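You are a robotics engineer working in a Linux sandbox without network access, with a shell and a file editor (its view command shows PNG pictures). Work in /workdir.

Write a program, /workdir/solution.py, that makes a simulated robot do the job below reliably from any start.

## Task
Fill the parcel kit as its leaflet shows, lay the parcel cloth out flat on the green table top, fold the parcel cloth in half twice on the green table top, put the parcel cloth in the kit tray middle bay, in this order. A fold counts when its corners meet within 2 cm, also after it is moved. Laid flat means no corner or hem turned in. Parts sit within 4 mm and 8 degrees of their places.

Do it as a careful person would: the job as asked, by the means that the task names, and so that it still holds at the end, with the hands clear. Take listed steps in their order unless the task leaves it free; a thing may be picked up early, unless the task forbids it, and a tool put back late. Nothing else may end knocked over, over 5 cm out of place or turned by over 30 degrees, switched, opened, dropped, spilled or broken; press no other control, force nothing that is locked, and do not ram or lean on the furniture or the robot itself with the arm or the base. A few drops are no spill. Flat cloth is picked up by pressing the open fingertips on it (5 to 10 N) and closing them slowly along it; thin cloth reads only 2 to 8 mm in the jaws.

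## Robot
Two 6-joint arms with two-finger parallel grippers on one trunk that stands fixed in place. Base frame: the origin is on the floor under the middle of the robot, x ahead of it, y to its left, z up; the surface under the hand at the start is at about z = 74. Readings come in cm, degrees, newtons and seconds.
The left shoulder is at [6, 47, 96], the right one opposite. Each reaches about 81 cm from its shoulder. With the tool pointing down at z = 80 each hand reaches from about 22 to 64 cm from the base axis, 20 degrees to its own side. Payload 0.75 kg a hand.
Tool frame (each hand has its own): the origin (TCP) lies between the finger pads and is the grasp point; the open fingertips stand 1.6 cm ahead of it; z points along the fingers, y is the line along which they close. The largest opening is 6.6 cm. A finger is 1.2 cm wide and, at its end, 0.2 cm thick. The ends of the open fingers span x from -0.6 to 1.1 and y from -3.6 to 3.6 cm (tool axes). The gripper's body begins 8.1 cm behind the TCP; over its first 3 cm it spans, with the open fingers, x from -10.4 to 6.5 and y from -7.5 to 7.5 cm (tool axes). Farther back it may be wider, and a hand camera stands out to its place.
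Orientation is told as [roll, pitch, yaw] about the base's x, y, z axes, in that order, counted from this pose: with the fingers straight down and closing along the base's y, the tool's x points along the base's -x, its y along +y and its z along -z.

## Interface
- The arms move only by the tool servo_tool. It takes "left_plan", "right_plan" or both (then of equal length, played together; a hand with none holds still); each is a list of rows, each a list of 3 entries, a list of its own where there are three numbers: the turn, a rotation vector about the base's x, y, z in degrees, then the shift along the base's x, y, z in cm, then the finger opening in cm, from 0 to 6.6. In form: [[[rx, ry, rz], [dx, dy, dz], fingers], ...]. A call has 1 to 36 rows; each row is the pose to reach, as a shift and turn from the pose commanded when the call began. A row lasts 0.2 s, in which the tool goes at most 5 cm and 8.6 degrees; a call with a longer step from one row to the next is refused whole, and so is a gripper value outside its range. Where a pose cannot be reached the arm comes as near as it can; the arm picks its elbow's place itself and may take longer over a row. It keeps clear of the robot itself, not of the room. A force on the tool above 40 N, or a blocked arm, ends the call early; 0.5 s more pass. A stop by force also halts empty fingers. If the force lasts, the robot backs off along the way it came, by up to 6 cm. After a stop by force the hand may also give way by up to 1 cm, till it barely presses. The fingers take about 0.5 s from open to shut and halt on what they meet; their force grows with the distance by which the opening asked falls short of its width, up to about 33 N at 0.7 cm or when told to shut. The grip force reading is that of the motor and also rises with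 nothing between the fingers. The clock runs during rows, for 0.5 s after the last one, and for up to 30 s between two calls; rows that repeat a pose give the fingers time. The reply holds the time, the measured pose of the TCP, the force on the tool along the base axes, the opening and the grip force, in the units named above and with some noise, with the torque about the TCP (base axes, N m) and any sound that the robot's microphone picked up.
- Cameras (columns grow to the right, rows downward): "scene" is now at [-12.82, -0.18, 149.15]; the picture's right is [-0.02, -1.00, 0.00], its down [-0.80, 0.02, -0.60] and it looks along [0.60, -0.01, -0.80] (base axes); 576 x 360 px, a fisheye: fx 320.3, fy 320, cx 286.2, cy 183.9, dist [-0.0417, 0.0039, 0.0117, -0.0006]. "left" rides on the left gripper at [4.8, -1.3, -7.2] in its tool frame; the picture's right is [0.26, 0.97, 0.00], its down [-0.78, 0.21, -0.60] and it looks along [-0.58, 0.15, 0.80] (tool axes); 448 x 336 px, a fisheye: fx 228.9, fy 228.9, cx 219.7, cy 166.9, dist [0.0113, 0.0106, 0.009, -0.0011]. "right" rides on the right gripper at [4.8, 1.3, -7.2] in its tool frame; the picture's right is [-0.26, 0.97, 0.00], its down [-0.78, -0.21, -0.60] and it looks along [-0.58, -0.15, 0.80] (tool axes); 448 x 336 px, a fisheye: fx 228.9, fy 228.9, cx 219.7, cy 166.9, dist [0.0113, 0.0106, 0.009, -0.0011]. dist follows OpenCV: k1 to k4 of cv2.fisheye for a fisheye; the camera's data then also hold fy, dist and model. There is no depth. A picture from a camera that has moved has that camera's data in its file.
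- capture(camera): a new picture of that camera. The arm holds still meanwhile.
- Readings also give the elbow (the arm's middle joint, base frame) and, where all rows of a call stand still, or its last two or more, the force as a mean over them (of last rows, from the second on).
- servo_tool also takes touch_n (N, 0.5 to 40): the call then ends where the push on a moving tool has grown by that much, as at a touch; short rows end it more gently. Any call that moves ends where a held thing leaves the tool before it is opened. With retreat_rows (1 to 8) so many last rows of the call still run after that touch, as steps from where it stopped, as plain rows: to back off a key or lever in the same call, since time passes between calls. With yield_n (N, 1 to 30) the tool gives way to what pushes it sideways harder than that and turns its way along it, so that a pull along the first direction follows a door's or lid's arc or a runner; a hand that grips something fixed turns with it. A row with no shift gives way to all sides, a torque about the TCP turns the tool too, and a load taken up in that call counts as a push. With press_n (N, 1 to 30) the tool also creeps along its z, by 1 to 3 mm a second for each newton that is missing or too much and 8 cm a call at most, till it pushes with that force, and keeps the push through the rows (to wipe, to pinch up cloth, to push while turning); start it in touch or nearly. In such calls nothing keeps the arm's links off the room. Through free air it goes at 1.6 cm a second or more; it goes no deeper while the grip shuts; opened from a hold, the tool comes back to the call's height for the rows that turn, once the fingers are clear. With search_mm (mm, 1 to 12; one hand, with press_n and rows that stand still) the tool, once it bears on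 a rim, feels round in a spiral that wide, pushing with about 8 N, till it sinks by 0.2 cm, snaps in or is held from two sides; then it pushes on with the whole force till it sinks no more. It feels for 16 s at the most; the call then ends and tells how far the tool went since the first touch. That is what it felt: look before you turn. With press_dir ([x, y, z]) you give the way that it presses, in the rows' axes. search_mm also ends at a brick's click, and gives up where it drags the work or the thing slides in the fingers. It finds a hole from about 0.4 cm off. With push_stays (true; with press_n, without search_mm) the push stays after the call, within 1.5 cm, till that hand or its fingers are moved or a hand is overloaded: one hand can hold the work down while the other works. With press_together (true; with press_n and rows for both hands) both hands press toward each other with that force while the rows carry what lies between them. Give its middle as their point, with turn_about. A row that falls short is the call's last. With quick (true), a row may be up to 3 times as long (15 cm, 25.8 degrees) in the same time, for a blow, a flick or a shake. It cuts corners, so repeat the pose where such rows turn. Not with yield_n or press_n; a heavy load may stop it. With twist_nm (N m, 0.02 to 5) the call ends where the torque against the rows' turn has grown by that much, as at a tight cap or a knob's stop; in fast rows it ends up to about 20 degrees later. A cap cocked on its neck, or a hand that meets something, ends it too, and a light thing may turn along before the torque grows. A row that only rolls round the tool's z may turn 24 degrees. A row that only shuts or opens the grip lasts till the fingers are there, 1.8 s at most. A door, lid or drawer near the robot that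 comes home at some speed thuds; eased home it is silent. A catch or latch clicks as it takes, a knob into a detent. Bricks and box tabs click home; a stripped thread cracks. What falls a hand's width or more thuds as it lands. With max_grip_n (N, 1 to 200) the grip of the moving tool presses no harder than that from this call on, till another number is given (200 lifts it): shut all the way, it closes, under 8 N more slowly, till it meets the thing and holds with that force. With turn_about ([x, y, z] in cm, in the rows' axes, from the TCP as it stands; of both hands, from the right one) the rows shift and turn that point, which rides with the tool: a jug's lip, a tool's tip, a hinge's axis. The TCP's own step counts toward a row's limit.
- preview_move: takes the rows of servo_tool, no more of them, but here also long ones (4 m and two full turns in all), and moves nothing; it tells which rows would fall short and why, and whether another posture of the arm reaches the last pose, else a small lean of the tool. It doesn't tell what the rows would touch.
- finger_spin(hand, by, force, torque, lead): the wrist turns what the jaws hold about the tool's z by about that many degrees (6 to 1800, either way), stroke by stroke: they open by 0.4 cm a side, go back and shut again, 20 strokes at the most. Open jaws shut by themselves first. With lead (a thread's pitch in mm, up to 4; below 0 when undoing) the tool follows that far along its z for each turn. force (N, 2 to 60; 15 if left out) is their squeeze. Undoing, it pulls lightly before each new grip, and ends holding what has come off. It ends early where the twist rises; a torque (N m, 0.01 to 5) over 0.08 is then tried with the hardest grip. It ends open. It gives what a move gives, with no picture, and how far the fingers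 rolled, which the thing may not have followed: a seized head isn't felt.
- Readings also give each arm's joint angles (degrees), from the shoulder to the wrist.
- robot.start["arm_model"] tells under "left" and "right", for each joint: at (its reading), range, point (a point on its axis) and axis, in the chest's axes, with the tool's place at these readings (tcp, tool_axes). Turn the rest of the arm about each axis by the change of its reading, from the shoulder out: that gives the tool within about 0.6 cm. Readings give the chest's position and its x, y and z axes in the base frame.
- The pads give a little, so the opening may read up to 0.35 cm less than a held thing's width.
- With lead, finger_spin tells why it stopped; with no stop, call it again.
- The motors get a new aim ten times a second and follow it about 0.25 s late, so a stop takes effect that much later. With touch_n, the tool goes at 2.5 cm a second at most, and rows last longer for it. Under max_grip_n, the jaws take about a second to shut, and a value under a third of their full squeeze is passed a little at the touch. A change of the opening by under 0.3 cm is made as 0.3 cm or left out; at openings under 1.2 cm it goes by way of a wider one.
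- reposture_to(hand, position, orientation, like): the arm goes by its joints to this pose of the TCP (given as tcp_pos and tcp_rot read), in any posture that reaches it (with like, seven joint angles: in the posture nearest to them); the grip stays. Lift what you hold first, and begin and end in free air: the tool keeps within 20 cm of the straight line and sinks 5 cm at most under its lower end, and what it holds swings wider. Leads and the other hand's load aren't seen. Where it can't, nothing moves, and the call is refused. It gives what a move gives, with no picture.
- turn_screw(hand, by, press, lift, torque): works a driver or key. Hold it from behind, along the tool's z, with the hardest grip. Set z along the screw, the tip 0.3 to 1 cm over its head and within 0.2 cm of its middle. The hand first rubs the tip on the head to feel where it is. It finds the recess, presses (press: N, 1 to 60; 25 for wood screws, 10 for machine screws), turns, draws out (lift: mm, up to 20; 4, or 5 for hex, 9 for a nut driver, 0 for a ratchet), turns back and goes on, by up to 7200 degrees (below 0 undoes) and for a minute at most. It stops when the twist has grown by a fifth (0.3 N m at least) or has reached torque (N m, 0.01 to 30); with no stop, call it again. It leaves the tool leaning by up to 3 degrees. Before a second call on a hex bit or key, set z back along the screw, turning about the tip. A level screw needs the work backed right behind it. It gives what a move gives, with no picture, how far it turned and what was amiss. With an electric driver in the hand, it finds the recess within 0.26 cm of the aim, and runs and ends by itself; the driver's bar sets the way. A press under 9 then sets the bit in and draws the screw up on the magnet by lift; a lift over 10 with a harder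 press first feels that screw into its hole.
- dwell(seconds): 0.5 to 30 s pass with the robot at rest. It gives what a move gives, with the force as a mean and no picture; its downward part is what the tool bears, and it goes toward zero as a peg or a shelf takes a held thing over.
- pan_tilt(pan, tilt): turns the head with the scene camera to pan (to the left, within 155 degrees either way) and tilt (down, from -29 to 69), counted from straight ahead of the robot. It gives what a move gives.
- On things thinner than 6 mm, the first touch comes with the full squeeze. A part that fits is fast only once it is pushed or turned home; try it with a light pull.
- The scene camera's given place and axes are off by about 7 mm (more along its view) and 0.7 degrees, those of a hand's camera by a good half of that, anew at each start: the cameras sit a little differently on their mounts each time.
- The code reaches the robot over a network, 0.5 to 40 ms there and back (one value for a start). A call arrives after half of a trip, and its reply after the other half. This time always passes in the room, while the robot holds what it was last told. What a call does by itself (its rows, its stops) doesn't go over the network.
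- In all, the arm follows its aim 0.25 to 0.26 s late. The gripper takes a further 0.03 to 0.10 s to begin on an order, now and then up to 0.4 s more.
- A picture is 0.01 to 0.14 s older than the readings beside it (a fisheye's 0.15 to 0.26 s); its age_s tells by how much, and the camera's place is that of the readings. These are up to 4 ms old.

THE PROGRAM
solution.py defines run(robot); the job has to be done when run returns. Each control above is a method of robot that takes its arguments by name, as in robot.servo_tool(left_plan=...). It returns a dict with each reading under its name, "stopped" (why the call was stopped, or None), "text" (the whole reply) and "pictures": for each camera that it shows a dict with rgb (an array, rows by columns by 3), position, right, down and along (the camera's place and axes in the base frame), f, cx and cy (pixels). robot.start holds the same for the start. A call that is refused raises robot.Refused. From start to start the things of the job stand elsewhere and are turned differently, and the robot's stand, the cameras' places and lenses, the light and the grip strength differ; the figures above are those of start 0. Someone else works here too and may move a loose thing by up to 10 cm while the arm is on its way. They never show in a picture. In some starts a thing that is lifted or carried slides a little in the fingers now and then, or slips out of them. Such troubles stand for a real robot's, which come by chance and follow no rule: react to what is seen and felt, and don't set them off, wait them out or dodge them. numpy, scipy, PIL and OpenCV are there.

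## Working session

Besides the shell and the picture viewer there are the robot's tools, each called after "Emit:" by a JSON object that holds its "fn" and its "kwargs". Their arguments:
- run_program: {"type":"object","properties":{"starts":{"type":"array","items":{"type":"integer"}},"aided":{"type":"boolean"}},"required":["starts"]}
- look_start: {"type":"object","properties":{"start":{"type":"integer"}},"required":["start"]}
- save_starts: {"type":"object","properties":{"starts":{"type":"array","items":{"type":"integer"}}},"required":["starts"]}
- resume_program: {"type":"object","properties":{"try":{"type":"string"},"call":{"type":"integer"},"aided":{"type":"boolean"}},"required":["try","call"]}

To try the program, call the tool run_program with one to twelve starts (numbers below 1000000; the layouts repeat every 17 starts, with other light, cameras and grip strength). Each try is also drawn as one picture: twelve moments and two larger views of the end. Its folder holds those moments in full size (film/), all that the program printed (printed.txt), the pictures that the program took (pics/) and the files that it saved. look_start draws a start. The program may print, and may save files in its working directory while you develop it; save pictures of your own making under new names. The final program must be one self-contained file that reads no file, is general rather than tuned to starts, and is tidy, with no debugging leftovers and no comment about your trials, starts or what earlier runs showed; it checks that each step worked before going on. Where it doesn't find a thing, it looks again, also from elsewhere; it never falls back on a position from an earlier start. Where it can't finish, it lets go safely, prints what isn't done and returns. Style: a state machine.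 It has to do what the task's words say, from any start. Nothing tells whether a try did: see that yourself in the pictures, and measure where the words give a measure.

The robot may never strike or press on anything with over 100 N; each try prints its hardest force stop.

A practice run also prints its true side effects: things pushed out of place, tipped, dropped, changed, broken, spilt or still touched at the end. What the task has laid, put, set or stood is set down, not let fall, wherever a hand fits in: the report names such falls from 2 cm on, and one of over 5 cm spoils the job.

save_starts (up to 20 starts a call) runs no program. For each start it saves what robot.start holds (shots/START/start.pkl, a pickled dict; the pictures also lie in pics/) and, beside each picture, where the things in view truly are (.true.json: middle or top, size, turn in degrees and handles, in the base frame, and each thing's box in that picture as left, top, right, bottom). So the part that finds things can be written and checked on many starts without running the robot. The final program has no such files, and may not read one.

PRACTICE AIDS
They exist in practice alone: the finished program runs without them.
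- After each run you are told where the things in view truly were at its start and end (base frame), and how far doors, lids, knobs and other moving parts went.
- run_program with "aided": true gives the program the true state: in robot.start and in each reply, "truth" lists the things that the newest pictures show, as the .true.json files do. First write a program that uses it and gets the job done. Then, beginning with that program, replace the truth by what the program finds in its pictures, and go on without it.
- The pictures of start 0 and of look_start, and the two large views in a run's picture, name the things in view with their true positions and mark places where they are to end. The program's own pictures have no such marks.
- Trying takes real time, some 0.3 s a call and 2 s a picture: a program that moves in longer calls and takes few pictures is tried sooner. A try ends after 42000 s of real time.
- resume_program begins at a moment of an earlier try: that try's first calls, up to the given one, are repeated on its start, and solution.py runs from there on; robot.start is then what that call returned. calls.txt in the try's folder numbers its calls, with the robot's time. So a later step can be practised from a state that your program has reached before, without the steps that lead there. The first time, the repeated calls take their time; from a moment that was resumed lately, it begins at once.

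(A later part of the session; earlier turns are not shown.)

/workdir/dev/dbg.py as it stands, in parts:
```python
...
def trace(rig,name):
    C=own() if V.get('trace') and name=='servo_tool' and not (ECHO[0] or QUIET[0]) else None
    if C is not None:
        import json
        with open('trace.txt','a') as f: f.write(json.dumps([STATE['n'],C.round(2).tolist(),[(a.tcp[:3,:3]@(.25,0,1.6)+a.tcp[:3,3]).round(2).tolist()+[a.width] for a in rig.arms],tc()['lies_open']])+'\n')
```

View /workdir/pics/a.png

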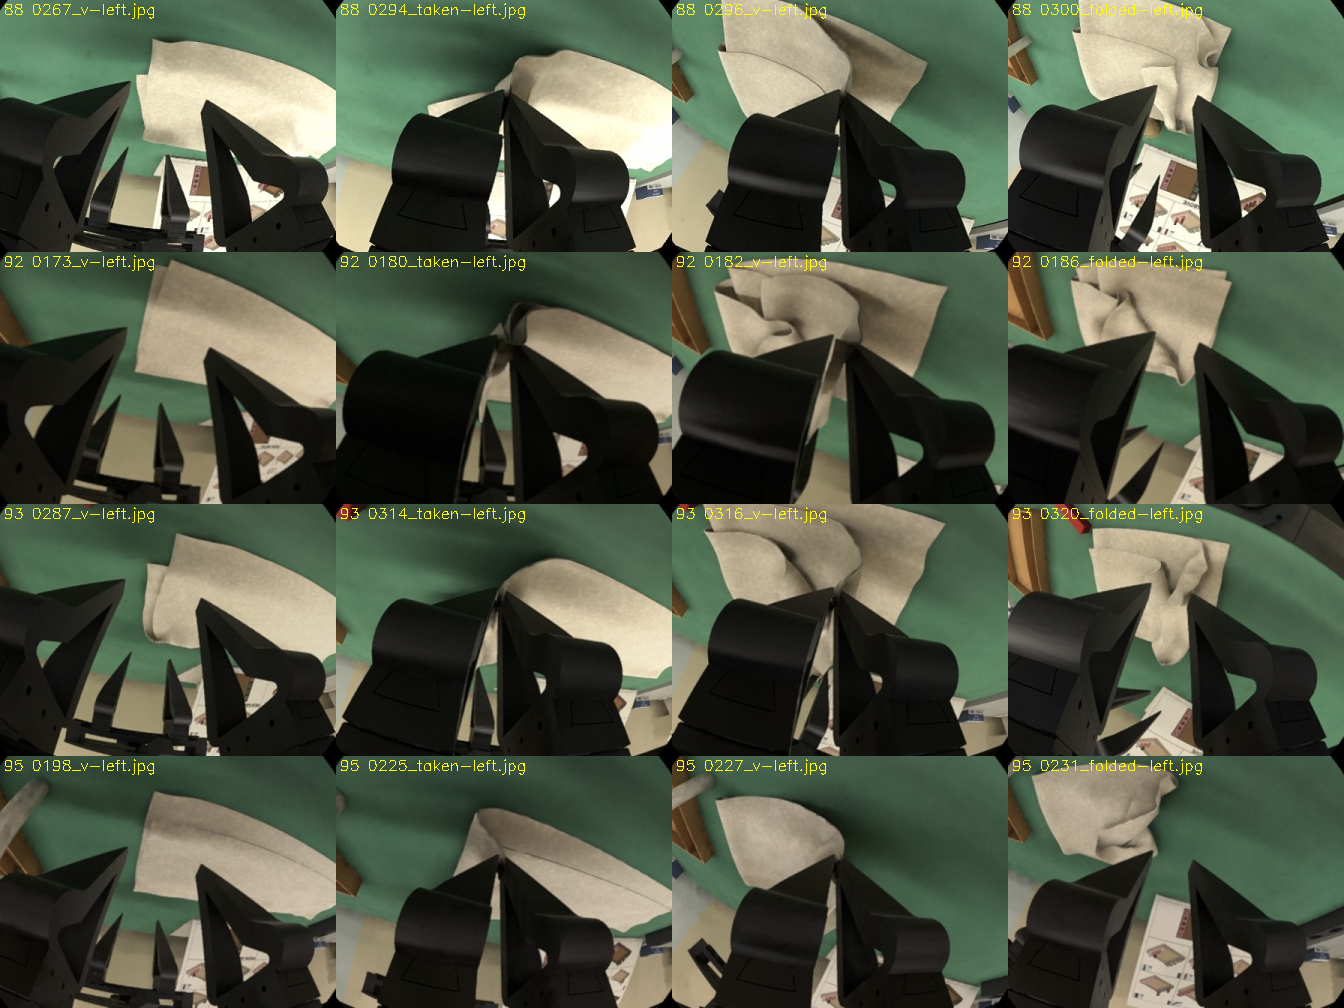

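```bash
cd /workdir; sed -n 268,300p src/h_cloth.py; cat src/z_job.py; cat dev/e11.py
```

```text
    def smooth(self):
        """Wipes out the corners that were pinched, and any other that is not sharp."""
        hands, quad = self.hands, self.outline.quad()
        sharp = [corner.point for corner in self.outline.corners() if corner.score > 0.3]
        self.smoothed, self.expected = True, self.outline.rim[::10]
        for row in np.split(np.argsort(quad[:, 0]), 2):
            ears = {}
            for arm, k in zip(self.rig.arms, row[np.argsort(-quad[row, 1])]):
                if (all(norm(point - quad[k]) > 1.2 for point in sharp)
                        or self.tail is not None and norm(self.pinched - quad[k]).min() < 9):
                    sides = unit(quad[k - 3] - quad[k]), unit(quad[k - 1] - quad[k])
                    options = [Ear(quad[k], *sides, angle, (0, 0)).pinch(OPEN, -3) for angle in (45, 30, 60)]
                    costs = [hands.ease(arm, grab) + 1.5 * bool(number) for number, grab in enumerate(options)]
                    log('smooth', arm.name, quad[k][:2], costs)  # DBG
                    if np.isfinite(min(costs)):
                        ears[arm] = options[np.argmin(costs)]
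            plan = ears and hands.plan(ears)[1]
            if plan:
                hands.hover(plan[0], dict.fromkeys(ears, 0.9))
                hands.wipe(ears, plan[0])
        return "inspect"

    def fetch(self):
        """Brings the cloth within reach of both hands, or shakes it up, by taking it with one."""
        hands, options = self.hands, []
        middle, shake = self.outline.middle, self.rounds % 8 == 0
        for corner, arm in itertools.product(self.outline.corners()[:7], self.rig.arms):
            grab = self.corner_grab(corner)
            lead = unit(on_table((36, 3)) - middle)
            end = on_table((36, 3), 1) + 9 * lead
            grab.stops = [grab.point + 6 * Z, *([on_table((33, 3 - 8 * arm.sign), 44)] * shake), end + 6 * Z, end]
            grab.spins = np.zeros(len(grab.stops))
            options.append((hands.ease(arm, grab) / 3 - 3 * unit(corner.point - middle) @ lead - corner.score, arm, grab))
# ---------------------------------------------------------------- the job

class Job:
    """The state machine. Each state gives the name of the next one."""

    PATIENCE = {"kit": 20, "cloth": 46}

    def __init__(self, robot):
        self.rig = Rig(robot)
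        self.finder = Finder(self.rig)
        self.kit = Kit(self.rig, self.finder)
        self.cloth = Cloth(self.rig, self.finder)
        self.calibrated = False
        self.views = []

    @property
    def carrier(self):
        return next((arm for arm in self.rig.arms[::-1] if arm.load), None)

    @property
    def progress(self):
        return sum(slot.thing is not None for slot in self.kit.slots) + self.cloth.stage

    def wake(self):
        rig = self.rig
        rig.call("pan_tilt", pan=-3, tilt=52)
        rig.must({arm: arm.line(arm.tcp, pose(pos(arm.tcp) * (0, 1, 0) + (28, 0, 106), DOWN)) for arm in rig.arms})
        rig.park(*rig.arms)
        return "calibrate"

    def calibrate(self):
        self.finder.overview()
        snap('scene', self.finder.scene)  # DBG
        self.views = self.finder.calibrate()
        self.calibrated = True
        return "survey"

    def survey(self):
        self.finder.look_around(self.views)
        for t in self.finder.parts: log(t.shape.name, t.T, dbg.truth(t) if t.T is not None else '')  # DBG
        self.views = []
        return "take"

    def take(self):
        return self.kit.take() if self.kit.slot else "inspect"

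    def pass_on(self):
        self.kit.pass_block()
        return "seat"

    def set_down(self):
        self.kit.set_down(self.carrier)
        return "take"

    def seat(self):
        self.kit.seat()
        return "take"

    def inspect(self):
        return self.cloth.inspect()

    def draw_out(self):
        return self.cloth.draw_out()

    def spread(self):
        return self.cloth.spread()

    def smooth(self):
        return self.cloth.smooth()

    def fetch(self):
        return self.cloth.fetch()

    def fold(self):
        return self.cloth.fold()

    def fold_over(self):
        return self.cloth.fold_over()

    def slide(self):
        return self.cloth.slide()

    def stow(self):
        return self.cloth.stow()

    def check(self):
        return self.cloth.check()

    def regain(self):
        """Lays down whatever of the cloth the hands still hold."""
        self.cloth.put_down()
        return "inspect"

    def recover(self):
        """Frees the hands, looks at everything anew, and goes back to the step that is due."""
        rig, finder, kit = self.rig, self.finder, self.kit
        for arm in rig.arms[::-1]:
            if arm.load and not holds(arm, arm.load.shape):
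                if rig.other(arm).load is None:
                    arm.load.T = arm.tcp @ arm.held
                    finder.lose(arm.load)
                arm.load = None
        if rig.left.load and rig.right.load:
            kit.let_go(rig.left, OPEN, 8)
        for arm in rig.arms:
            if not arm.load and arm.grip < 1:
                rig.fingers({arm: OPEN})
            rig.rise(arm)
        if not self.calibrated:
            rig.park(*rig.arms)
            return "calibrate"
        if not self.carrier:
            kit.check_slot()
        rig.park(*rig.arms)
        tray = finder.tray.T
        finder.refresh(finder.overview())
        snap('recover', finder.scene)  # DBG
        if not self.carrier:
            finder.look_around([finder.scene], (False, True), finder.trace)
            return "take"
        arm, thing = self.carrier, self.carrier.load
        moved = norm(pos(finder.tray.T) - pos(tray)) > 1
        crowded = kit.staging(arm, thing, arm.held, kit.free_spots(thing))[1] is None
        if thing.standing and thing.shape is kit.slot.shape and (moved or crowded):
            return "seat" if arm is rig.right else "pass on" if isinstance(thing.shape, Block) else "set down"
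        return "set down"

    def give_up(self):
        """Puts down what the hands hold, and tells what is left to do."""
        left = [f"the {slot.shape.name} is not in its place" for slot in self.kit.slots if not slot.thing]
        print("Not done:", "; ".join(left + list(Cloth.DUTIES[self.cloth.stage:])))
        for arm in self.rig.arms[::-1]:
            if arm.load:
                self.kit.abandon(arm)
        if not self.kit.slot:
            self.cloth.put_down()
        return "finish"

    def finish(self):
        for arm in self.rig.arms:
            self.rig.rise(arm)
        self.rig.park(*self.rig.arms)
        return "done"

    STATES = {"wake": wake, "calibrate": calibrate, "survey": survey, "take": take, "pass on": pass_on,
              "set down": set_down, "seat": seat, "recover": recover, "inspect": inspect, "draw out": draw_out,
              "spread": spread, "smooth": smooth, "fetch": fetch, "fold": fold, "fold over": fold_over,
              "slide": slide, "stow": stow, "check": check, "regain": regain, "give up": give_up, "finish": finish}

    def run(self, state="wake"):
        best, idle = self.progress, 0
        while state != "done":
            dbg.mark(self, state, globals())  # DBG
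            try:
                state = self.STATES[state](self)
            except Retry as problem:
                print(f"{state}: {problem}")
                log('RETRY', problem)  # DBG
                state = {"give up": "finish", "finish": "done"}.get(state, "recover" if self.kit.slot else "regain")
            best, idle = max(best, self.progress), 0 if self.progress > best else idle + 1
            if idle >= self.PATIENCE["kit" if self.kit.slot else "cloth"] and state not in ("give up", "finish", "done"):
                state = "give up"


def run(robot):
    if (again := dbg.resumed(robot, globals())): return again[0].run(again[1])  # DBG
    Job(robot).run()
# ---- dev: quick clear, draw-out, fold and slide-and-tow experiments
import os, time, traceback, json
def bias(job):
    A, B = [], []
    for t in job.finder.parts:
        c = [np.array(u['centre']) for u in dbg.STATE.get('truth') or [] if u['name'] == t.shape.name]
        if t.T is not None and c:
            c = min(c, key=lambda p: norm(p - t.middle))
            if norm(c - t.middle) < 2.5: A.append(c[:2]); B.append(t.middle[:2])
    if len(A) > 3:
        A, B = np.array(A), np.array(B); a, b = A - A.mean(0), B - B.mean(0)
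        ang = np.degrees(np.arctan2((a[:, 0] * b[:, 1] - a[:, 1] * b[:, 0]).sum(), (a * b).sum()))
        R = turn(2, ang); dbg.BIAS[0] = pose(np.r_[B.mean(0), 0] - R @ np.r_[A.mean(0), 0], R); log('BIAS', len(A), ang, B.mean(0) - A.mean(0))
def clear(job):
    rig, f, kit = job.rig, job.finder, job.kit; L, R = rig.arms
    todo = [t for t in [f.black, f.pink] + f.parts if t.T is not None and t.middle[0] < 64 and abs(t.middle[1] - 8) < (44 if isinstance(t.shape, Block) else 36)]
    dump = {L: pose((25, 84, 92), tool(60)), R: pose((25, -92, 92), tool(-60))}
    for _ in range(14):
        jobs = {}
        for arm in (L, R):
            for t in sorted(todo, key=lambda t: norm(t.middle - arm.shoulder)):
                w = kit.picks(arm, t) if all(t is not o for o, _ in jobs.values()) else None
                if w and all(apart(arm.balls(w[0][1], OPEN), o.balls(T, OPEN)) > 6 for o, (_, T) in jobs.items()): jobs[arm] = (t, w[0][1]); break
        if not jobs: break
        try:
            for a, (t, T) in jobs.items(): a.grip = wide(t.shape); todo.remove(t)
            rig.go_all({a: backed(T, 6) for a, (t, T) in jobs.items()})
            rig.glide({a: [T] for a, (t, T) in jobs.items()}, 2.5); rig.fingers({a: 0 for a in jobs})
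            log('clear', [(t.shape.name, a.width) for a, (t, T) in jobs.items()])
            for a, (t, T) in jobs.items(): t.T = None
            rig.glide({a: [shifted(T, 17 * Z)] for a, (t, T) in jobs.items()}, 4)
            rig.go_all({a: dump[a] for a in jobs}); rig.fingers({a: OPEN for a in jobs})
        except Retry as e:
            log('RETRY', e); rig.fingers({a: OPEN for a in rig.arms}); [rig.rise(a) for a in rig.arms]
    for slot in kit.slots: slot.thing = True
    return 'inspect'

def ticket():
    "a number that no other start of this run has drawn"
    d = '/workdir/dev/tickets/' + os.path.basename(os.getcwd())[:3]; os.makedirs(d, exist_ok=True)
    for k in range(99):
        try: os.close(os.open(f'{d}/{k}', os.O_CREAT | os.O_EXCL)); return k
        except FileExistsError: pass

def true_flat():
    C, t = dbg.own(), dbg.tc()
    if C is None: return None
    d = lambda i, j: norm(C[i] - C[j])
    return min(d(0, 3), d(1, 2)) > 39.3 and min(d(0, 1), d(2, 3)) > 27.4 and t['lies_open'] > 0.93
def inspect(job):
    c = job.cloth
    if not hasattr(c, 'ticket'):
        k = c.ticket = ticket(); c.kind = 'AB'[k % 2]
        c.V = {'opening': (5.5, 4.6)[k // 2 % 2], 'span': (33, 35.5)[k // 4 % 2], 'trace': 1} | ({'fold y': (5, 3), 'hold': -5} if c.kind == 'B' else {})
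        log('XP VARIANT', c.kind, c.V)
    dbg.V.update(c.V)
    if c.kind == 'B': dbg.V['fold y'] = max(5, c.wall + 24) + np.array([0, -1.5])
    n = c.inspect()
    if c.folds == 0:
        flat = true_flat(); log('XP verdict', n, 'true flat', flat)
        rough = not c.outline.fault(c.SIZES[0], 2.2, 3.5, False)
        if n == 'fold' and flat is False and c.rounds < 4: n = 'spread'
        if n == 'spread' and (flat or rough and c.rounds >= 4): n = 'fold'
    return n
def fold_over(job):
    return job.cloth.fold_again() if job.cloth.kind == 'B' else job.cloth.fold_over()
def survey(job):
    job.survey(); bias(job); return 'clear'
CAP = 85
def run(robot):
    global T0
    if (again := dbg.resumed(robot, globals())): job, state = again
    else: job, state = Job(robot), 'wake'
    T0 = time.time(); dbg.V.update({'quick': 1, 'keep': 1, 'go on': 1})
    def wrap_state(name, f):
        def g(job):
            if time.time() - T0 > 60 * CAP and name not in ('finish', 'check', 'stow') or name == 'spread' and time.time() - T0 > 60 * (CAP - 25):
                log('TIME UP'); dbg.status('end'); return 'done'
            try:
                n = f(job); log('did', name, 'min', (time.time() - T0) / 60)
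                return n
            except Retry:
                if name == 'check': log('XP failed', traceback.format_exc()[-200:]); return 'finish'
                raise
            except Exception as e:
                log('EXCEPTION', traceback.format_exc()); raise Retry('EXCEPTION ' + repr(e)[:80])
        return g
    Job.STATES = {k: wrap_state(k, f) for k, f in (Job.STATES | {'clear': clear, 'survey': survey, 'inspect': inspect, 'fold over': fold_over}).items()}
    Job.PATIENCE = {'kit': 14, 'cloth': 30}; job.run(state); log('REAL MIN', (time.time() - T0) / 60, 'cpu', time.process_time())
```

```bash
cd /workdir; cat dev/t50.py; cat dev/dbg.py | sed -n 1,140p; ls runs/022_start89/dbg | tail -50
```

```text
# flipped fold 2: tips relative to the left fingers around each pinch
import json,sys,re,numpy as np
np.set_printoptions(precision=1,suppress=True,linewidth=200)
for s in (88,92,93,95):
    tr={r[0]:r for r in map(json.loads,open(f'/workdir/runs/022_start{s}/trace.txt'))}
    log=open(f'/workdir/runs/022_start{s}/log.txt').read().split('\n')
    a=[int(l[1:].split()[0]) for l in log if 'STATE fold over' in l][0]; b=[int(l[1:].split()[0]) for l in log if 'did fold over' in l][0]
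    C=np.array(tr[max(k for k in tr if k<=a)][1]); ks=np.argsort(C[:,1])[:2]; ks=ks[np.argsort(C[ks,2])]; print('==',s,'right tips (low first)',ks)
    for l in log:
        if 'offset' in l and a<=int(l[1:].split()[0])<=b: print('   ',l[:110])
    ns=[n for n in sorted(tr) if a<n<=b]; last=None
    for n in ns:
        C=np.array(tr[n][1]); P=np.array(tr[n][2][0]); R=np.array(tr[n][2][1])
        if P[2]>78 and P[3]>1: continue
        row=np.round(np.r_[(C[ks[0]]-np.r_[P[:2],74]),(C[ks[1]]-np.r_[P[:2],74])],1)
        print(n,'L',np.round(P[:3]-(0,0,74),1),'w %.2f %.2f'%(P[3],R[3]),'tips',row[:3],row[3:])
import numpy as np, pickle, cv2, time, os
from PIL import Image
np.set_printoptions(suppress=True,linewidth=220,precision=2)
QUIET=[False]; ECHO=[False]; STATE={'t':0,'n':0}
def fmt(a):
    if isinstance(a,np.ndarray) and a.shape==(4,4):
        return 'P(%.2f %.2f %.2f|x %.1f|z %.3f %.3f %.3f)'%(*a[:3,3],np.degrees(np.arctan2(a[1,0],a[0,0])),*a[:3,2])
    if isinstance(a,(float,np.floating)): return '%.2f'%a
    if isinstance(a,(list,tuple)): return '('+' '.join(fmt(x) for x in a)+')'
    return str(a)
def log(*a):
    s='[%d %.0f] '%(STATE['n'],STATE['t'])+' '.join(fmt(x) for x in a)
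    if ECHO[0]: print(s)
    elif not QUIET[0]:
        with open('log.txt','a') as f: f.write(s+'\n')
def keep(name,obj):
    if ECHO[0] or QUIET[0]: return
    os.makedirs('keep',exist_ok=True)
    pickle.dump(obj,open('keep/%s.pkl'%name,'wb'))
def overlay(view,items=(),z=1):
    im=view.rgb.copy(); im[view.hidden>0]=im[view.hidden>0]//2+np.uint8([0,0,50])
    im=cv2.resize(im,None,fx=z,fy=z,interpolation=cv2.INTER_CUBIC)
    for k,it in enumerate(items):
        P=it[0].edges(it[1],view.eye)[0] if isinstance(it,tuple) else np.reshape(it,(-1,3))
        for u in (view.pixel(P)+.5)*z-.5: cv2.circle(im,(int(round(u[0])),int(round(u[1]))),1 if isinstance(it,tuple) else 2,[(0,255,255),(255,255,0),(255,0,255)][k%3],-1)
    return im
def snap(name,view,items=()):
    if ECHO[0] or QUIET[0]: return
    os.makedirs('dbg',exist_ok=True)
    im=view if isinstance(view,np.ndarray) else overlay(view,items,2)
    Image.fromarray(im).save('dbg/%04d_%s.jpg'%(STATE['n'],name.replace(' ','_')),quality=90)
def truth(thing):
    """the true entry nearest to a thing's supposed middle, as text"""
    try:
        T=thing.T;m=thing.middle if hasattr(thing.shape,'length') else T[:3,3]-T[:3,2]*thing.shape.half[2]
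        t=min((t for t in STATE['truth'] if t['name']==thing.shape.name),key=lambda t:np.linalg.norm(t['centre']-m))
        return 'mine-true %s true %s yaw %s tilt %s'%((m-t['centre']).round(2),t['centre'],t.get('yaw'),t.get('tilt'))
    except Exception as e: return ''
def _shared(G): return {k:v for k,v in G.items() if k in ('TRAY','BLACK','PINK','REEL','BOTTLE','CANDLE','WAX','SEAL','LEAFLET')}
def checkpoint(job,state,G):
    if ECHO[0] or QUIET[0]: return
    ids={id(v):k for k,v in _shared(G).items()};ids[id(job.rig.robot)]='robot'
    class P(pickle.Pickler):
        def persistent_id(s,o):
            if isinstance(o,type) and G.get(o.__name__) is o: return 'class '+o.__name__
            return ids.get(id(o))
        def reducer_override(s,o):
            if type(o).__name__=='View': return (object.__new__,(type(o),),dict(o.__dict__,maps=None))
            return NotImplemented
    os.makedirs('keep',exist_ok=True)
    P(open('keep/ck%04d.pkl'%STATE['n'],'wb'),2).dump((job,state,dict(STATE)))
def restore(path,robot,G):
    class U(pickle.Unpickler):
        def persistent_load(s,k): return robot if k=='robot' else G[k[6:]] if k.startswith('class ') else G[k]
    job,state,st=U(open(path,'rb')).load();STATE.update(st)
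    import glob; fs=glob.glob(os.path.dirname(path)+'/view*.pkl')
    if fs: BIAS[0]=pickle.load(open(sorted(fs)[-1],'rb'))['bias']
    return job,state
def resumed(robot,G):
    """(job,state) if this run is a resume; dev/resume.json maps 'time' of the moment to a checkpoint"""
    import glob,json
    if robot.start.get('time',0)<1: return None
    best=None
    for d in open('/workdir/dev/resume.txt').read().split():
        for l in open(f'/workdir/runs/{d}/log.txt'):
            if ' CHECKPOINT ' in l:
                w=l.split();k=w.index('CHECKPOINT');miss=abs(float(w[k+2])-robot.start['left_tcp_pos'][0])+abs(float(w[k+3])-robot.start['right_tcp_pos'][1])+abs(float(w[k+4])-robot.start['time'])/20
                if best is None or miss<=best[0]: best=(miss,f'/workdir/runs/{d}/keep/ck%04d.pkl'%int(w[k+1]))
    job,state=restore(best[1],robot,G);log('resumed',best)
    return job,state
def mark(job,state,G):
    log('STATE',state,'CHECKPOINT',STATE['n'],job.rig.left.fk(job.rig.left.q)[0,3],job.rig.right.fk(job.rig.right.q)[1,3],float(STATE['t']))
    checkpoint(job,state,G)
# ---- cloth
V={}; BIAS=[np.eye(4)]
def tc():
    return next((t for t in STATE.get('truth') or [] if t['name']=='parcel cloth'),None)
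def own():
    t=tc(); return None if not t or 'own_corners' not in t else np.array(t['own_corners'])@BIAS[0][:3,:3].T+BIAS[0][:3,3]
def view(c,v,name='v'):
    if ECHO[0] or QUIET[0]: return
    name+='-'+(v.arm.name if v.arm else 'scene'); snap(name,v.rgb)
    if V.get('keep'): keep('view%04d_%s'%(STATE['n'],name),dict(rgb=v.rgb,lens=v.lens,frame=v.frame,hidden=v.hidden,reference=v.reference,arm=v.arm and v.arm.name,truth=STATE.get('truth') or [],tcps=[b.tcp for b in c.rig.arms],bias=BIAS[0],tray=c.rig.things[0].T,leaflet=c.rig.things[3].T))
def status(name):
    C=own()
    if C is not None:
        D=np.linalg.norm(C[:,None]-C,axis=-1)
        log('TRUE',name,C.round(2).tolist(),'open',tc()['lies_open'],'top',tc()['top_z'],'d01 %.1f d32 %.1f d03 %.1f d12 %.1f max %.1f'%(D[0,1],D[3,2],D[0,3],D[1,2],D.max()))
def shots(c,name):
    if not V.get('shots'): return
    for a in [a for a in c.rig.arms if a.tcp[0,3]>18 and abs(a.tcp[1,3])<56][:2]+[None]*(name!='pinched'): view(c,c.rig.picture(a),name)
    status(name); log('widths',[a.width for a in c.rig.arms],[a.tcp[:3,3] for a in c.rig.arms])
def crease(c,across):
    C=own()
    if C is None: return ''
    out=[]
    for a,b in (c.rig.arms,c.rig.arms[::-1]):
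        p,q=[x.tcp[:3,:3]@(.25,0,1.6)+x.tcp[:3,3] for x in (a,b)]; d=(C-p)@across; near=np.linalg.norm(C-p,axis=1)<np.linalg.norm(C-q,axis=1)
        out.append(d[near].round(2).tolist())
    return 'true offsets %s'%out
def outline(c,vs):
    status('look')
    if ECHO[0] or QUIET[0]: return
    o=c.outline; m=o.middle; H=27; st=H/195; g=np.arange(H,-H,-st)[:390]; P=np.stack(np.meshgrid(g+m[0],g+m[1],[74.15],indexing='ij'),-1)[:,:,0]; acc=0;w=0
    for v in vs:
        k=v.sees(P)*(1/np.linalg.norm(P-v.eye,axis=-1))**8; u=v.pixel(P).astype(np.float32); acc=acc+k[...,None]*cv2.remap(v.rgb,u[...,0],u[...,1],cv2.INTER_LINEAR); w=w+k
    im=np.ascontiguousarray(np.uint8(acc/(w[...,None]+1e-40))); U=lambda p:(int(round((m[1]+H-p[1])/st)),int(round((m[0]+H-p[0])/st)))
    for p,s in zip(o.rim,o.sure): cv2.circle(im,U(p),0,(0,0,255) if s else (255,0,255))
    for k,p in enumerate(own() if own() is not None else []): cv2.circle(im,U(p),2,(255,0,0),-1); cv2.putText(im,str(k),U(p-(2,0,0)),0,.4,(255,0,0),1)
    for k in o.corners()[:6]:
        a=np.radians(k.inward); cv2.line(im,U(k.point),U(k.point+2.3*np.array([np.cos(a),np.sin(a),0])),(0,255,255),1); cv2.putText(im,'%d'%(100*k.score),U(k.point+(1,0,0)),0,.45,(255,255,0),1)
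    cv2.putText(im,'%.0f %.0f'%tuple(m[:2]),(300,385),0,.45,(255,255,255),1); snap('top',im)
def behind(corner,folds,share):
    """the true verdict, where there is one"""
    C=own()
    if C is None or not V.get('true behind'): return share
    near=C[np.argsort(np.linalg.norm(C[:,:2]-corner[:2],axis=1))[:2*folds]]
    low=near[:,2].min()<75.6; log('true behind',low,near[:,2]); return float(low)
def quick(c,name,arm=None,corner=None):
    "perhaps one hand picture, and the true tips"
    if not V.get('quick'): return
    if arm: view(c,c.rig.picture(arm),name)
    C=own(); nm=np.linalg.norm
    if C is None: return
    D=nm(C[:,None]-C,axis=-1); H=nm(C[:,None,:2]-C[:,:2],axis=-1); P=np.array([.25,0,1.6])
    near=[(a.name[0],k,t.round(1).tolist()) for a in c.rig.arms for k in range(4) for t in [a.tcp[:3,:3].T@(C[k]-a.tcp[:3,3])-P] if nm(t)<8 and a.width<3]
    log('XP',name,'spread %.1f (3d %.1f)'%(H.max(),D.max()),'rel',(C-np.r_[C[:,:2].mean(0),74]).round(1).tolist(),'mean',C.mean(0)[:2],*(['corner',corner[:2]] if corner is not None else []),*(['tool',near,[a.width for a in c.rig.arms]] if near else []))
    return H.max()
def scene(c,name):
    if V.get('quick'): view(c,c.rig.picture(),name); quick(c,name)
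def trace(rig,name):
    C=own() if V.get('trace') and name=='servo_tool' and not (ECHO[0] or QUIET[0]) else None
    if C is not None:
        import json
        with open('trace.txt','a') as f: f.write(json.dumps([STATE['n'],C.round(2).tolist(),[(a.tcp[:3,:3]@(.25,0,1.6)+a.tcp[:3,3]).round(2).tolist()+[a.width] for a in rig.arms],tc()['lies_open']])+'\n')
0086_v-left.jpg
0087_v-right.jpg
0088_top.jpg
0088_v-scene.jpg
0090_v-left.jpg
0091_v-right.jpg
0130_v-left.jpg
0131_v-right.jpg
0132_v-scene.jpg
0134_v-left.jpg
0135_v-scene.jpg
0137_v-left.jpg
0138_top.jpg
0138_v-scene.jpg
0140_v-left.jpg
0141_v-right.jpg
0158_v-left.jpg
0159_v-right.jpg
0160_top.jpg
0160_v-scene.jpg
0175_v-left.jpg
0176_v-right.jpg
0177_top.jpg
0177_v-scene.jpg
0179_v-left.jpg
0180_v-right.jpg
0188_hanging-scene.jpg
0190_grazed-scene.jpg
0195_v-left.jpg
0196_v-right.jpg
0197_top.jpg
0197_v-scene.jpg
0201_v-left.jpg
0202_v-right.jpg
0210_hanging-scene.jpg
0212_grazed-scene.jpg
0218_v-left.jpg
0219_v-right.jpg
0220_top.jpg
0220_v-scene.jpg
0223_v-right.jpg
0236_v-right.jpg
0237_top.jpg
0237_v-scene.jpg
0240_v-right.jpg
0246_s-taken-right.jpg
0248_s-raised-scene.jpg
0250_s-half-scene.jpg
0252_s-landed-right.jpg
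0256_check-right.jpg
```

```bash
cd /workdir; for s in 89 94 96 97; do echo == $s; grep -n -E "STATE|fold again way|lifted|pressed|stroked" runs/022_start$s/log.txt | grep -A12 "STATE fold over" | cut -c1-260 | head -14; done
```

```text
== 89
150:[197 488] STATE fold over CHECKPOINT 197 28.43 -16.83 488.00
151:[197 488] fold again way ((43.60 5.10) (28.70 5.30)) [50. -3.] 6.43 (P(41.03 5.12 75.64|x 179.0|z -0.070 0.001 -0.998) P(31.36 5.28 75.94|x 179.0|z 0.530 -0.009 -0.848))
156:[205 505] pressed (([-0.05  0.03 -0.12] [-4.3  5.4  9.7] 0.01 3.93) ([-0.08  0.04  0.01] [ 0.6  5.  11.6] 0.11 -30.66))
157:[206 510] stroked (([ 0.16  0.24 -0.13] [ 3.9 -5.2 11.3] 0.30) ([0.41 0.07 0.03] [ 1.1 -0.3  8.6] 0.34))
158:[207 512] lifted 0 ((left 6.20 0.30) (right 6.20 0.34))
163:[215 532] STATE inspect CHECKPOINT 215 29.03 -7.74 531.50
169:[220 540] STATE stow CHECKPOINT 220 22.30 -16.80 539.60
173:[221 540] STATE slide CHECKPOINT 221 22.30 -16.80 539.60
177:[225 552] pressed (([ 0.07 -0.    0.26] [ 0.9  0.9 12.1] 0.18 -4.04))
188:[234 572] STATE inspect CHECKPOINT 234 23.74 -54.85 571.90
192:[237 574] STATE stow CHECKPOINT 237 23.74 -59.19 574.50
198:[243 584] pressed (([-0.03  0.03 -0.  ] [-5.2  1.2 10.6] -1.11 -0.10))
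199:[244 588] stroked (([-0.09 -0.05  0.06] [-11.6   1.4  10.4] 0.84))
== 94
156:[188 460] STATE fold over CHECKPOINT 188 41.10 -13.19 459.60
157:[188 460] fold again way ((43.50 4.80) (28.60 5.10)) [50. -3.] 7.56 (P(40.95 4.86 75.64|x 179.0|z -0.070 0.001 -0.998) P(31.31 5.03 75.94|x 179.0|z 0.530 -0.009 -0.848))
160:[195 472] pressed (([ 0.04 -0.05  0.22] [-3.   2.8 13.6] -0.27 3.71) ([0.05 0.12 0.22] [ 0.3 -3.7 10. ] 0.33 -30.24))
161:[196 482] stroked (([0.05 0.12 0.25] [-3.8  4.1 13.5] 0.79) ([0.07 0.16 0.23] [ 2.   3.3 10.2] 1.04))
162:[197 483] lifted 0 ((left 6.20 0.74) (right 6.20 1.01))
167:[205 503] STATE inspect CHECKPOINT 205 29.03 -8.13 502.90
172:[210 511] STATE stow CHECKPOINT 210 21.95 -17.10 511.40
176:[211 511] STATE slide CHECKPOINT 211 21.95 -17.10 511.40
180:[216 525] pressed (([0.07 0.19 0.5 ] [0.6 2.3 8.2] 0.18 -8.10))
190:[224 543] STATE inspect CHECKPOINT 224 23.97 -45.37 542.80
194:[230 548] STATE stow CHECKPOINT 230 23.96 -30.99 547.70
198:[231 548] STATE slide CHECKPOINT 231 23.96 -30.99 547.70
202:[235 556] pressed (([ 0.22 -0.    0.26] [-9.2 -1.  10.2] -0.38 -27.24))
== 96
143:[180 422] STATE fold over CHECKPOINT 180 41.38 -11.32 422.50
144:[180 422] fold again way ((43.30 4.90) (28.30 5.10)) [50. -3.] 7.13 (P(40.77 4.90 75.64|x 179.1|z -0.070 0.001 -0.998) P(30.98 5.05 75.94|x 179.1|z 0.530 -0.008 -0.848))
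147:[187 435] pressed (([ 0.05 -0.03  0.02] [ 1.8 -2.6 11.6] -0.17 3.85) ([-0.04 -0.1   0.01] [-0.7 -2.7 10. ] 0.12 -30.18))
148:[188 442] stroked (([ 0.05 -0.16  0.04] [-4.8  5.7 10.5] 0.92) ([-0.02 -0.08  0.01] [-0.8 -2.5  8.7] 1.04))
149:[189 444] lifted 0 ((left 6.20 0.84) (right 6.20 1.04))
154:[197 463] STATE inspect CHECKPOINT 197 29.06 -7.62 463.40
160:[208 476] STATE stow CHECKPOINT 208 41.59 -15.66 476.10
164:[209 476] STATE slide CHECKPOINT 209 41.59 -15.66 476.10
168:[213 487] pressed (([0.01 0.08 0.23] [ 0.3 -0.5  8.3] 0.82 -19.51))
178:[221 504] STATE inspect CHECKPOINT 221 24.13 -44.09 504.20
183:[230 512] STATE stow CHECKPOINT 230 24.11 -29.91 511.50
187:[231 512] STATE slide CHECKPOINT 231 24.11 -29.91 511.50
191:[236 521] pressed (([0.1  0.01 0.36] [-5.8 -2.4  8.9] -0.52 -30.37))
== 97
225:[289 658] STATE fold over CHECKPOINT 289 27.71 -12.89 658.20
226:[289 658] fold again way ((44.00 5.10) (29.10 5.00)) [50. -3.] 6.32 (P(41.48 5.10 75.64|x -179.6|z -0.070 -0.000 -0.998) P(31.77 5.04 75.94|x -179.6|z 0.530 0.003 -0.848))
229:[296 669] pressed (([-0.04 -0.03  0.29] [-5.5  4.7 13.7] -0.01 4.02) ([ 0.06 -0.03  0.13] [-0.2 -4.3 11.2] 0.10 -30.30))
230:[297 678] stroked (([ 0.02 -0.17  0.28] [ 0. -1. 13.] 0.82) ([0.07 0.   0.14] [-0.9 -4.8 11.4] 1.09))
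231:[298 680] lifted 0 ((left 6.20 0.37) (right 6.20 0.65))
236:[306 710] STATE inspect CHECKPOINT 306 29.49 -7.48 709.80
242:[311 718] STATE stow CHECKPOINT 311 22.84 -16.38 718.00
246:[312 718] STATE slide CHECKPOINT 312 22.84 -16.38 718.00
250:[317 732] pressed (([0.04 0.04 0.42] [-5.8 -6.4  8.4] 0.12 -7.85))
260:[325 750] STATE inspect CHECKPOINT 325 23.85 -44.70 749.80
265:[331 755] STATE stow CHECKPOINT 331 23.83 -43.68 755.10
269:[332 755] STATE slide CHECKPOINT 332 23.83 -43.68 755.10
273:[336 762] pressed (([ 0.07 -0.06  0.22] [-3.  -0.7  8.5] 0.16 -39.88))
```

```bash
cd /workdir; cat > dev/t51.py <<'E'
# trace between two calls: true corners and fingertips
import json,sys,numpy as np
np.set_printoptions(precision=1,suppress=True,linewidth=220)
run,a,b=sys.argv[1],int(sys.argv[2]),int(sys.argv[3])
for r in map(json.loads,open(f'/workdir/runs/{run}/trace.txt')):
    if a<=r[0]<=b:
        C=np.array(r[1])-(0,0,74); H=np.array(r[2])-(0,0,74,0)
        print(r[0],' '.join('%5.1f %5.1f %4.1f |'%tuple(c) for c in C),' '.join('%s %5.1f %5.1f %4.1f w%.2f'%(n,*h) for n,h in zip('LR',H)))
E
python3 dev/t51.py 022_start89 203 216; echo; python3 dev/t51.py 022_start94 194 206; echo; python3 dev/t51.py 022_start96 187 198; echo; python3 dev/t51.py 022_start97 296 307; cat dev/m.py
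python3 - <<'E'
import glob
from PIL import Image
ims=[]
for s in (89,94,96,97):
    fs=sorted(glob.glob(f'/workdir/runs/022_start{s}/dbg/*hanging*'))[-1], sorted(glob.glob(f'/workdir/runs/022_start{s}/dbg/*grazed*'))[-1]
    ims+=[Image.open(f).crop((140,60,440,330)).resize((330,297)) for f in fs]
W=Image.new('RGB',(330*4,297*2))
for k,im in enumerate(ims): W.paste(im,(330*(k//2),297*(k%2)))
W.save('/workdir/pics/a.png')
E
```

```text
203  28.9  26.1  0.7 |  29.9  26.0  0.4 |  29.3 -15.1  0.1 |  28.6 -14.8  0.4 | L  40.8   5.3  1.0 w6.19 R  32.1   5.2  1.5 w6.19
204  28.9  26.1  0.7 |  29.9  26.0  0.4 |  29.3 -15.1  0.1 |  28.6 -14.8  0.4 | L  40.7   5.1  0.3 w6.19 R  31.9   5.3  0.7 w6.19
205  28.8  26.1  0.7 |  29.9  26.0  0.4 |  29.3 -15.0  0.1 |  28.6 -14.8  0.4 | L  40.6   5.2 -0.1 w6.19 R  31.9   5.3  0.5 w6.19
206  28.3  22.8  0.7 |  29.2  22.8  0.4 |  30.5 -13.0  0.5 |  29.8 -12.2  1.3 | L  40.8   5.4 -0.1 w0.30 R  32.4   5.3  0.5 w0.34
207  28.4  22.5  0.7 |  29.3  22.6  0.5 |  30.5 -13.0  0.5 |  29.8 -12.2  1.3 | L  40.7   5.3  1.9 w0.30 R  32.5   5.3  2.2 w0.34
208  57.3  -9.7  5.0 |  56.8  -8.7  4.7 |  58.1  -8.1  3.8 |  59.9  -8.2  6.0 | L  57.3   0.9 22.9 w0.30 R  57.5  -7.0 22.9 w0.30
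211  48.2 -10.3  0.1 |  50.0  -8.7  0.1 |  53.1  -8.4  0.1 |  51.5  -9.6  0.2 | L  47.3   1.2 15.4 w0.30 R  47.3  -7.0 15.6 w0.30
213  46.7 -10.1  0.1 |  48.3  -8.2  0.1 |  51.0  -7.8  0.1 |  49.6  -8.8  0.5 | L  31.7   1.2  1.2 w0.30 R  31.7  -7.1  1.0 w0.30
214  46.7 -10.1  0.1 |  48.4  -8.2  0.1 |  51.0  -7.8  0.1 |  49.7  -8.8  0.4 | L  31.8   1.3  1.1 w3.00 R  31.7  -7.1  1.0 w3.04
215  46.7 -10.1  0.1 |  48.4  -8.2  0.1 |  51.0  -7.8  0.1 |  49.7  -8.8  0.4 | L  29.2   1.1  9.7 w3.00 R  29.1  -7.0  9.5 w3.04
216  46.7 -10.1  0.1 |  48.4  -8.2  0.1 |  51.0  -7.8  0.1 |  49.7  -8.8  0.4 | L  29.3   1.1  9.8 w3.00 R  37.6 -16.2 23.9 w6.61

194  29.5  25.7  2.4 |  30.9  25.3  1.1 |  29.2 -15.3  0.4 |  28.7 -15.2  0.5 | L  40.6   4.8  0.3 w6.19 R  32.0   5.1  0.8 w6.16
195  29.5  25.7  2.4 |  30.9  25.3  1.1 |  29.2 -15.3  0.4 |  28.7 -15.2  0.5 | L  40.6   4.8  0.3 w6.19 R  32.0   5.2  0.7 w6.16
196  29.1  23.3  2.4 |  30.4  23.0  1.1 |  29.2 -12.7  0.4 |  28.8 -12.5  0.5 | L  40.6   5.0  0.3 w0.79 R  32.0   5.2  0.7 w1.04
197  29.1  23.5  2.4 |  30.4  23.1  1.1 |  28.9 -12.6  0.3 |  28.4 -12.4  0.4 | L  40.6   5.0  1.8 w0.74 R  32.0   5.2  2.2 w1.01
198  52.7  -8.1  4.1 |  55.8  -7.2  3.9 |  59.4  -9.4  4.6 |  60.4  -8.9  5.3 | L  57.6   1.2 23.1 w0.72 R  57.6  -7.2 22.8 w0.79
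201  49.0  -8.9  0.5 |  52.5  -7.7  0.1 |  53.9 -10.1  0.7 |  54.2 -10.1  0.8 | L  47.5   1.5 15.4 w0.72 R  47.7  -7.2 15.6 w0.81
203  44.0  -9.7  0.1 |  48.0  -8.1  0.1 |  49.2 -10.4  0.3 |  49.3 -10.4  0.5 | L  31.6   1.3  1.0 w0.72 R  31.5  -7.2  1.1 w0.85
204  44.8  -9.4  0.1 |  48.8  -7.8  0.1 |  50.2 -10.0  0.5 |  50.2 -10.0  0.6 | L  31.5   1.4  0.9 w2.95 R  31.5  -7.4  1.0 w3.04
205  44.8  -9.4  0.1 |  48.8  -7.8  0.1 |  50.1 -10.0  0.4 |  50.2 -10.0  0.6 | L  29.1   1.5  9.4 w2.95 R  28.9  -7.5  9.3 w3.04
206  44.8  -9.4  0.1 |  48.8  -7.8  0.1 |  50.1 -10.0  0.4 |  50.2 -10.0  0.6 | L  29.1   1.4  9.6 w2.95 R  37.8 -16.8 24.2 w6.55

187  29.8  26.8  0.6 |  29.6  25.4  0.3 |  30.3 -15.9  0.1 |  28.1 -14.6  0.1 | L  40.5   4.9  0.1 w6.20 R  31.6   4.9  0.5 w6.16
188  29.9  24.2  0.6 |  30.1  23.3  0.3 |  30.2 -13.9  0.1 |  27.9 -12.4  0.1 | L  40.5   4.7  0.1 w0.92 R  31.6   5.0  0.5 w1.04
189  29.9  24.2  0.6 |  30.1  23.3  0.3 |  30.2 -14.0  0.1 |  28.0 -12.5  0.1 | L  40.4   4.8  1.6 w0.84 R  31.5   4.8  2.2 w1.04
190  56.2  -9.5  3.1 |  53.3   0.8  0.1 |  57.2   3.0  0.1 |  57.9  -9.2  5.1 | L  57.2   1.0 22.6 w0.80 R  57.3  -7.2 22.9 w1.04
193  52.6 -10.6  0.1 |  53.4   1.2  0.1 |  57.5   2.4  0.4 |  52.3  -9.4  0.3 | L  47.5   1.5 15.3 w0.80 R  47.5  -7.4 15.8 w1.04
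195  49.6 -10.7  0.2 |  49.9   2.6  0.2 |  55.7   6.2  0.1 |  49.1  -9.7  0.4 | L  31.8   1.5  0.9 w0.80 R  31.7  -7.5  0.8 w1.04
196  49.6 -10.7  0.1 |  50.0   2.5  0.1 |  55.9   6.2  0.1 |  49.1  -9.7  0.3 | L  31.7   1.5  0.9 w3.00 R  31.5  -7.7  0.8 w3.04
197  49.6 -10.7  0.1 |  50.0   2.5  0.1 |  55.9   6.2  0.1 |  49.1  -9.7  0.3 | L  29.1   1.6  9.1 w3.04 R  28.9  -7.7  9.3 w3.04
198  49.6 -10.7  0.1 |  50.0   2.5  0.1 |  55.9   6.2  0.1 |  49.1  -9.7  0.3 | L  29.1   1.5  9.2 w3.04 R  37.8 -16.0 24.5 w6.60

296  30.5  25.6  2.5 |  32.2  24.0  1.2 |  29.8 -15.4  0.1 |  29.4 -14.8  0.4 | L  41.1   5.1  0.3 w6.19 R  32.5   5.0  0.6 w6.19
297  30.6  23.0  2.5 |  32.5  21.4  1.1 |  29.7 -13.0  0.1 |  29.3 -12.4  0.4 | L  41.1   4.9  0.3 w0.82 R  32.5   5.0  0.6 w1.09
298  30.5  23.5  2.5 |  32.4  21.8  1.1 |  29.4 -12.2  0.1 |  28.7 -10.7  0.6 | L  41.0   4.9  1.8 w0.37 R  32.8   4.9  2.4 w0.65
299  53.4  -8.7  3.8 |  56.9  -1.3  1.7 |  58.1  -5.8  2.9 |  56.9  -9.0  6.1 | L  57.4   1.1 22.6 w0.37 R  57.4  -7.0 22.9 w0.68
302  50.2 -10.7  0.1 |  55.7  -1.0  1.0 |  55.9  -7.1  0.1 |  51.6  -8.3  0.1 | L  47.5   1.3 15.6 w0.37 R  47.6  -7.0 15.8 w0.71
304  47.3 -11.9  0.3 |  49.0  -0.8  1.0 |  51.0  -6.5  0.1 |  48.6  -9.3  0.1 | L  31.8   1.1  1.3 w0.37 R  31.7  -7.3  1.1 w0.71
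305  47.4 -11.9  0.2 |  49.0  -0.8  1.0 |  51.0  -6.5  0.1 |  48.5  -9.3  0.1 | L  31.7   1.1  1.4 w2.99 R  31.8  -7.3  1.3 w3.03
306  47.3 -11.9  0.2 |  49.0  -0.8  1.0 |  51.0  -6.5  0.1 |  48.5  -9.3  0.1 | L  29.2   1.2  9.9 w2.99 R  29.4  -7.3  9.9 w3.03
307  47.3 -11.9  0.2 |  49.0  -0.8  1.0 |  51.0  -6.5  0.1 |  48.5  -9.3  0.1 | L  29.2   1.1 10.0 w2.99 R  38.5 -16.6 24.1 w6.60
# usage: m.py run cols scale pattern...   montage of dbg pictures
import sys,glob; sys.path.insert(0,'/workdir/dev')
from cam import *
run,cols,scale=sys.argv[1],int(sys.argv[2]),float(sys.argv[3])
fs=[f for p in sys.argv[4:] for f in sorted(glob.glob(f'/workdir/runs/{run}/{p}' if '/' in p else f'/workdir/runs/{run}/dbg/*{p}*'))]
mont([np.array(Image.open(f).convert('RGB')) for f in fs],cols,'/workdir/pics/a.png',scale,[f.split('/')[-3][-8:]+' '+f.split('/')[-1] for f in fs]);print(len(fs))
```

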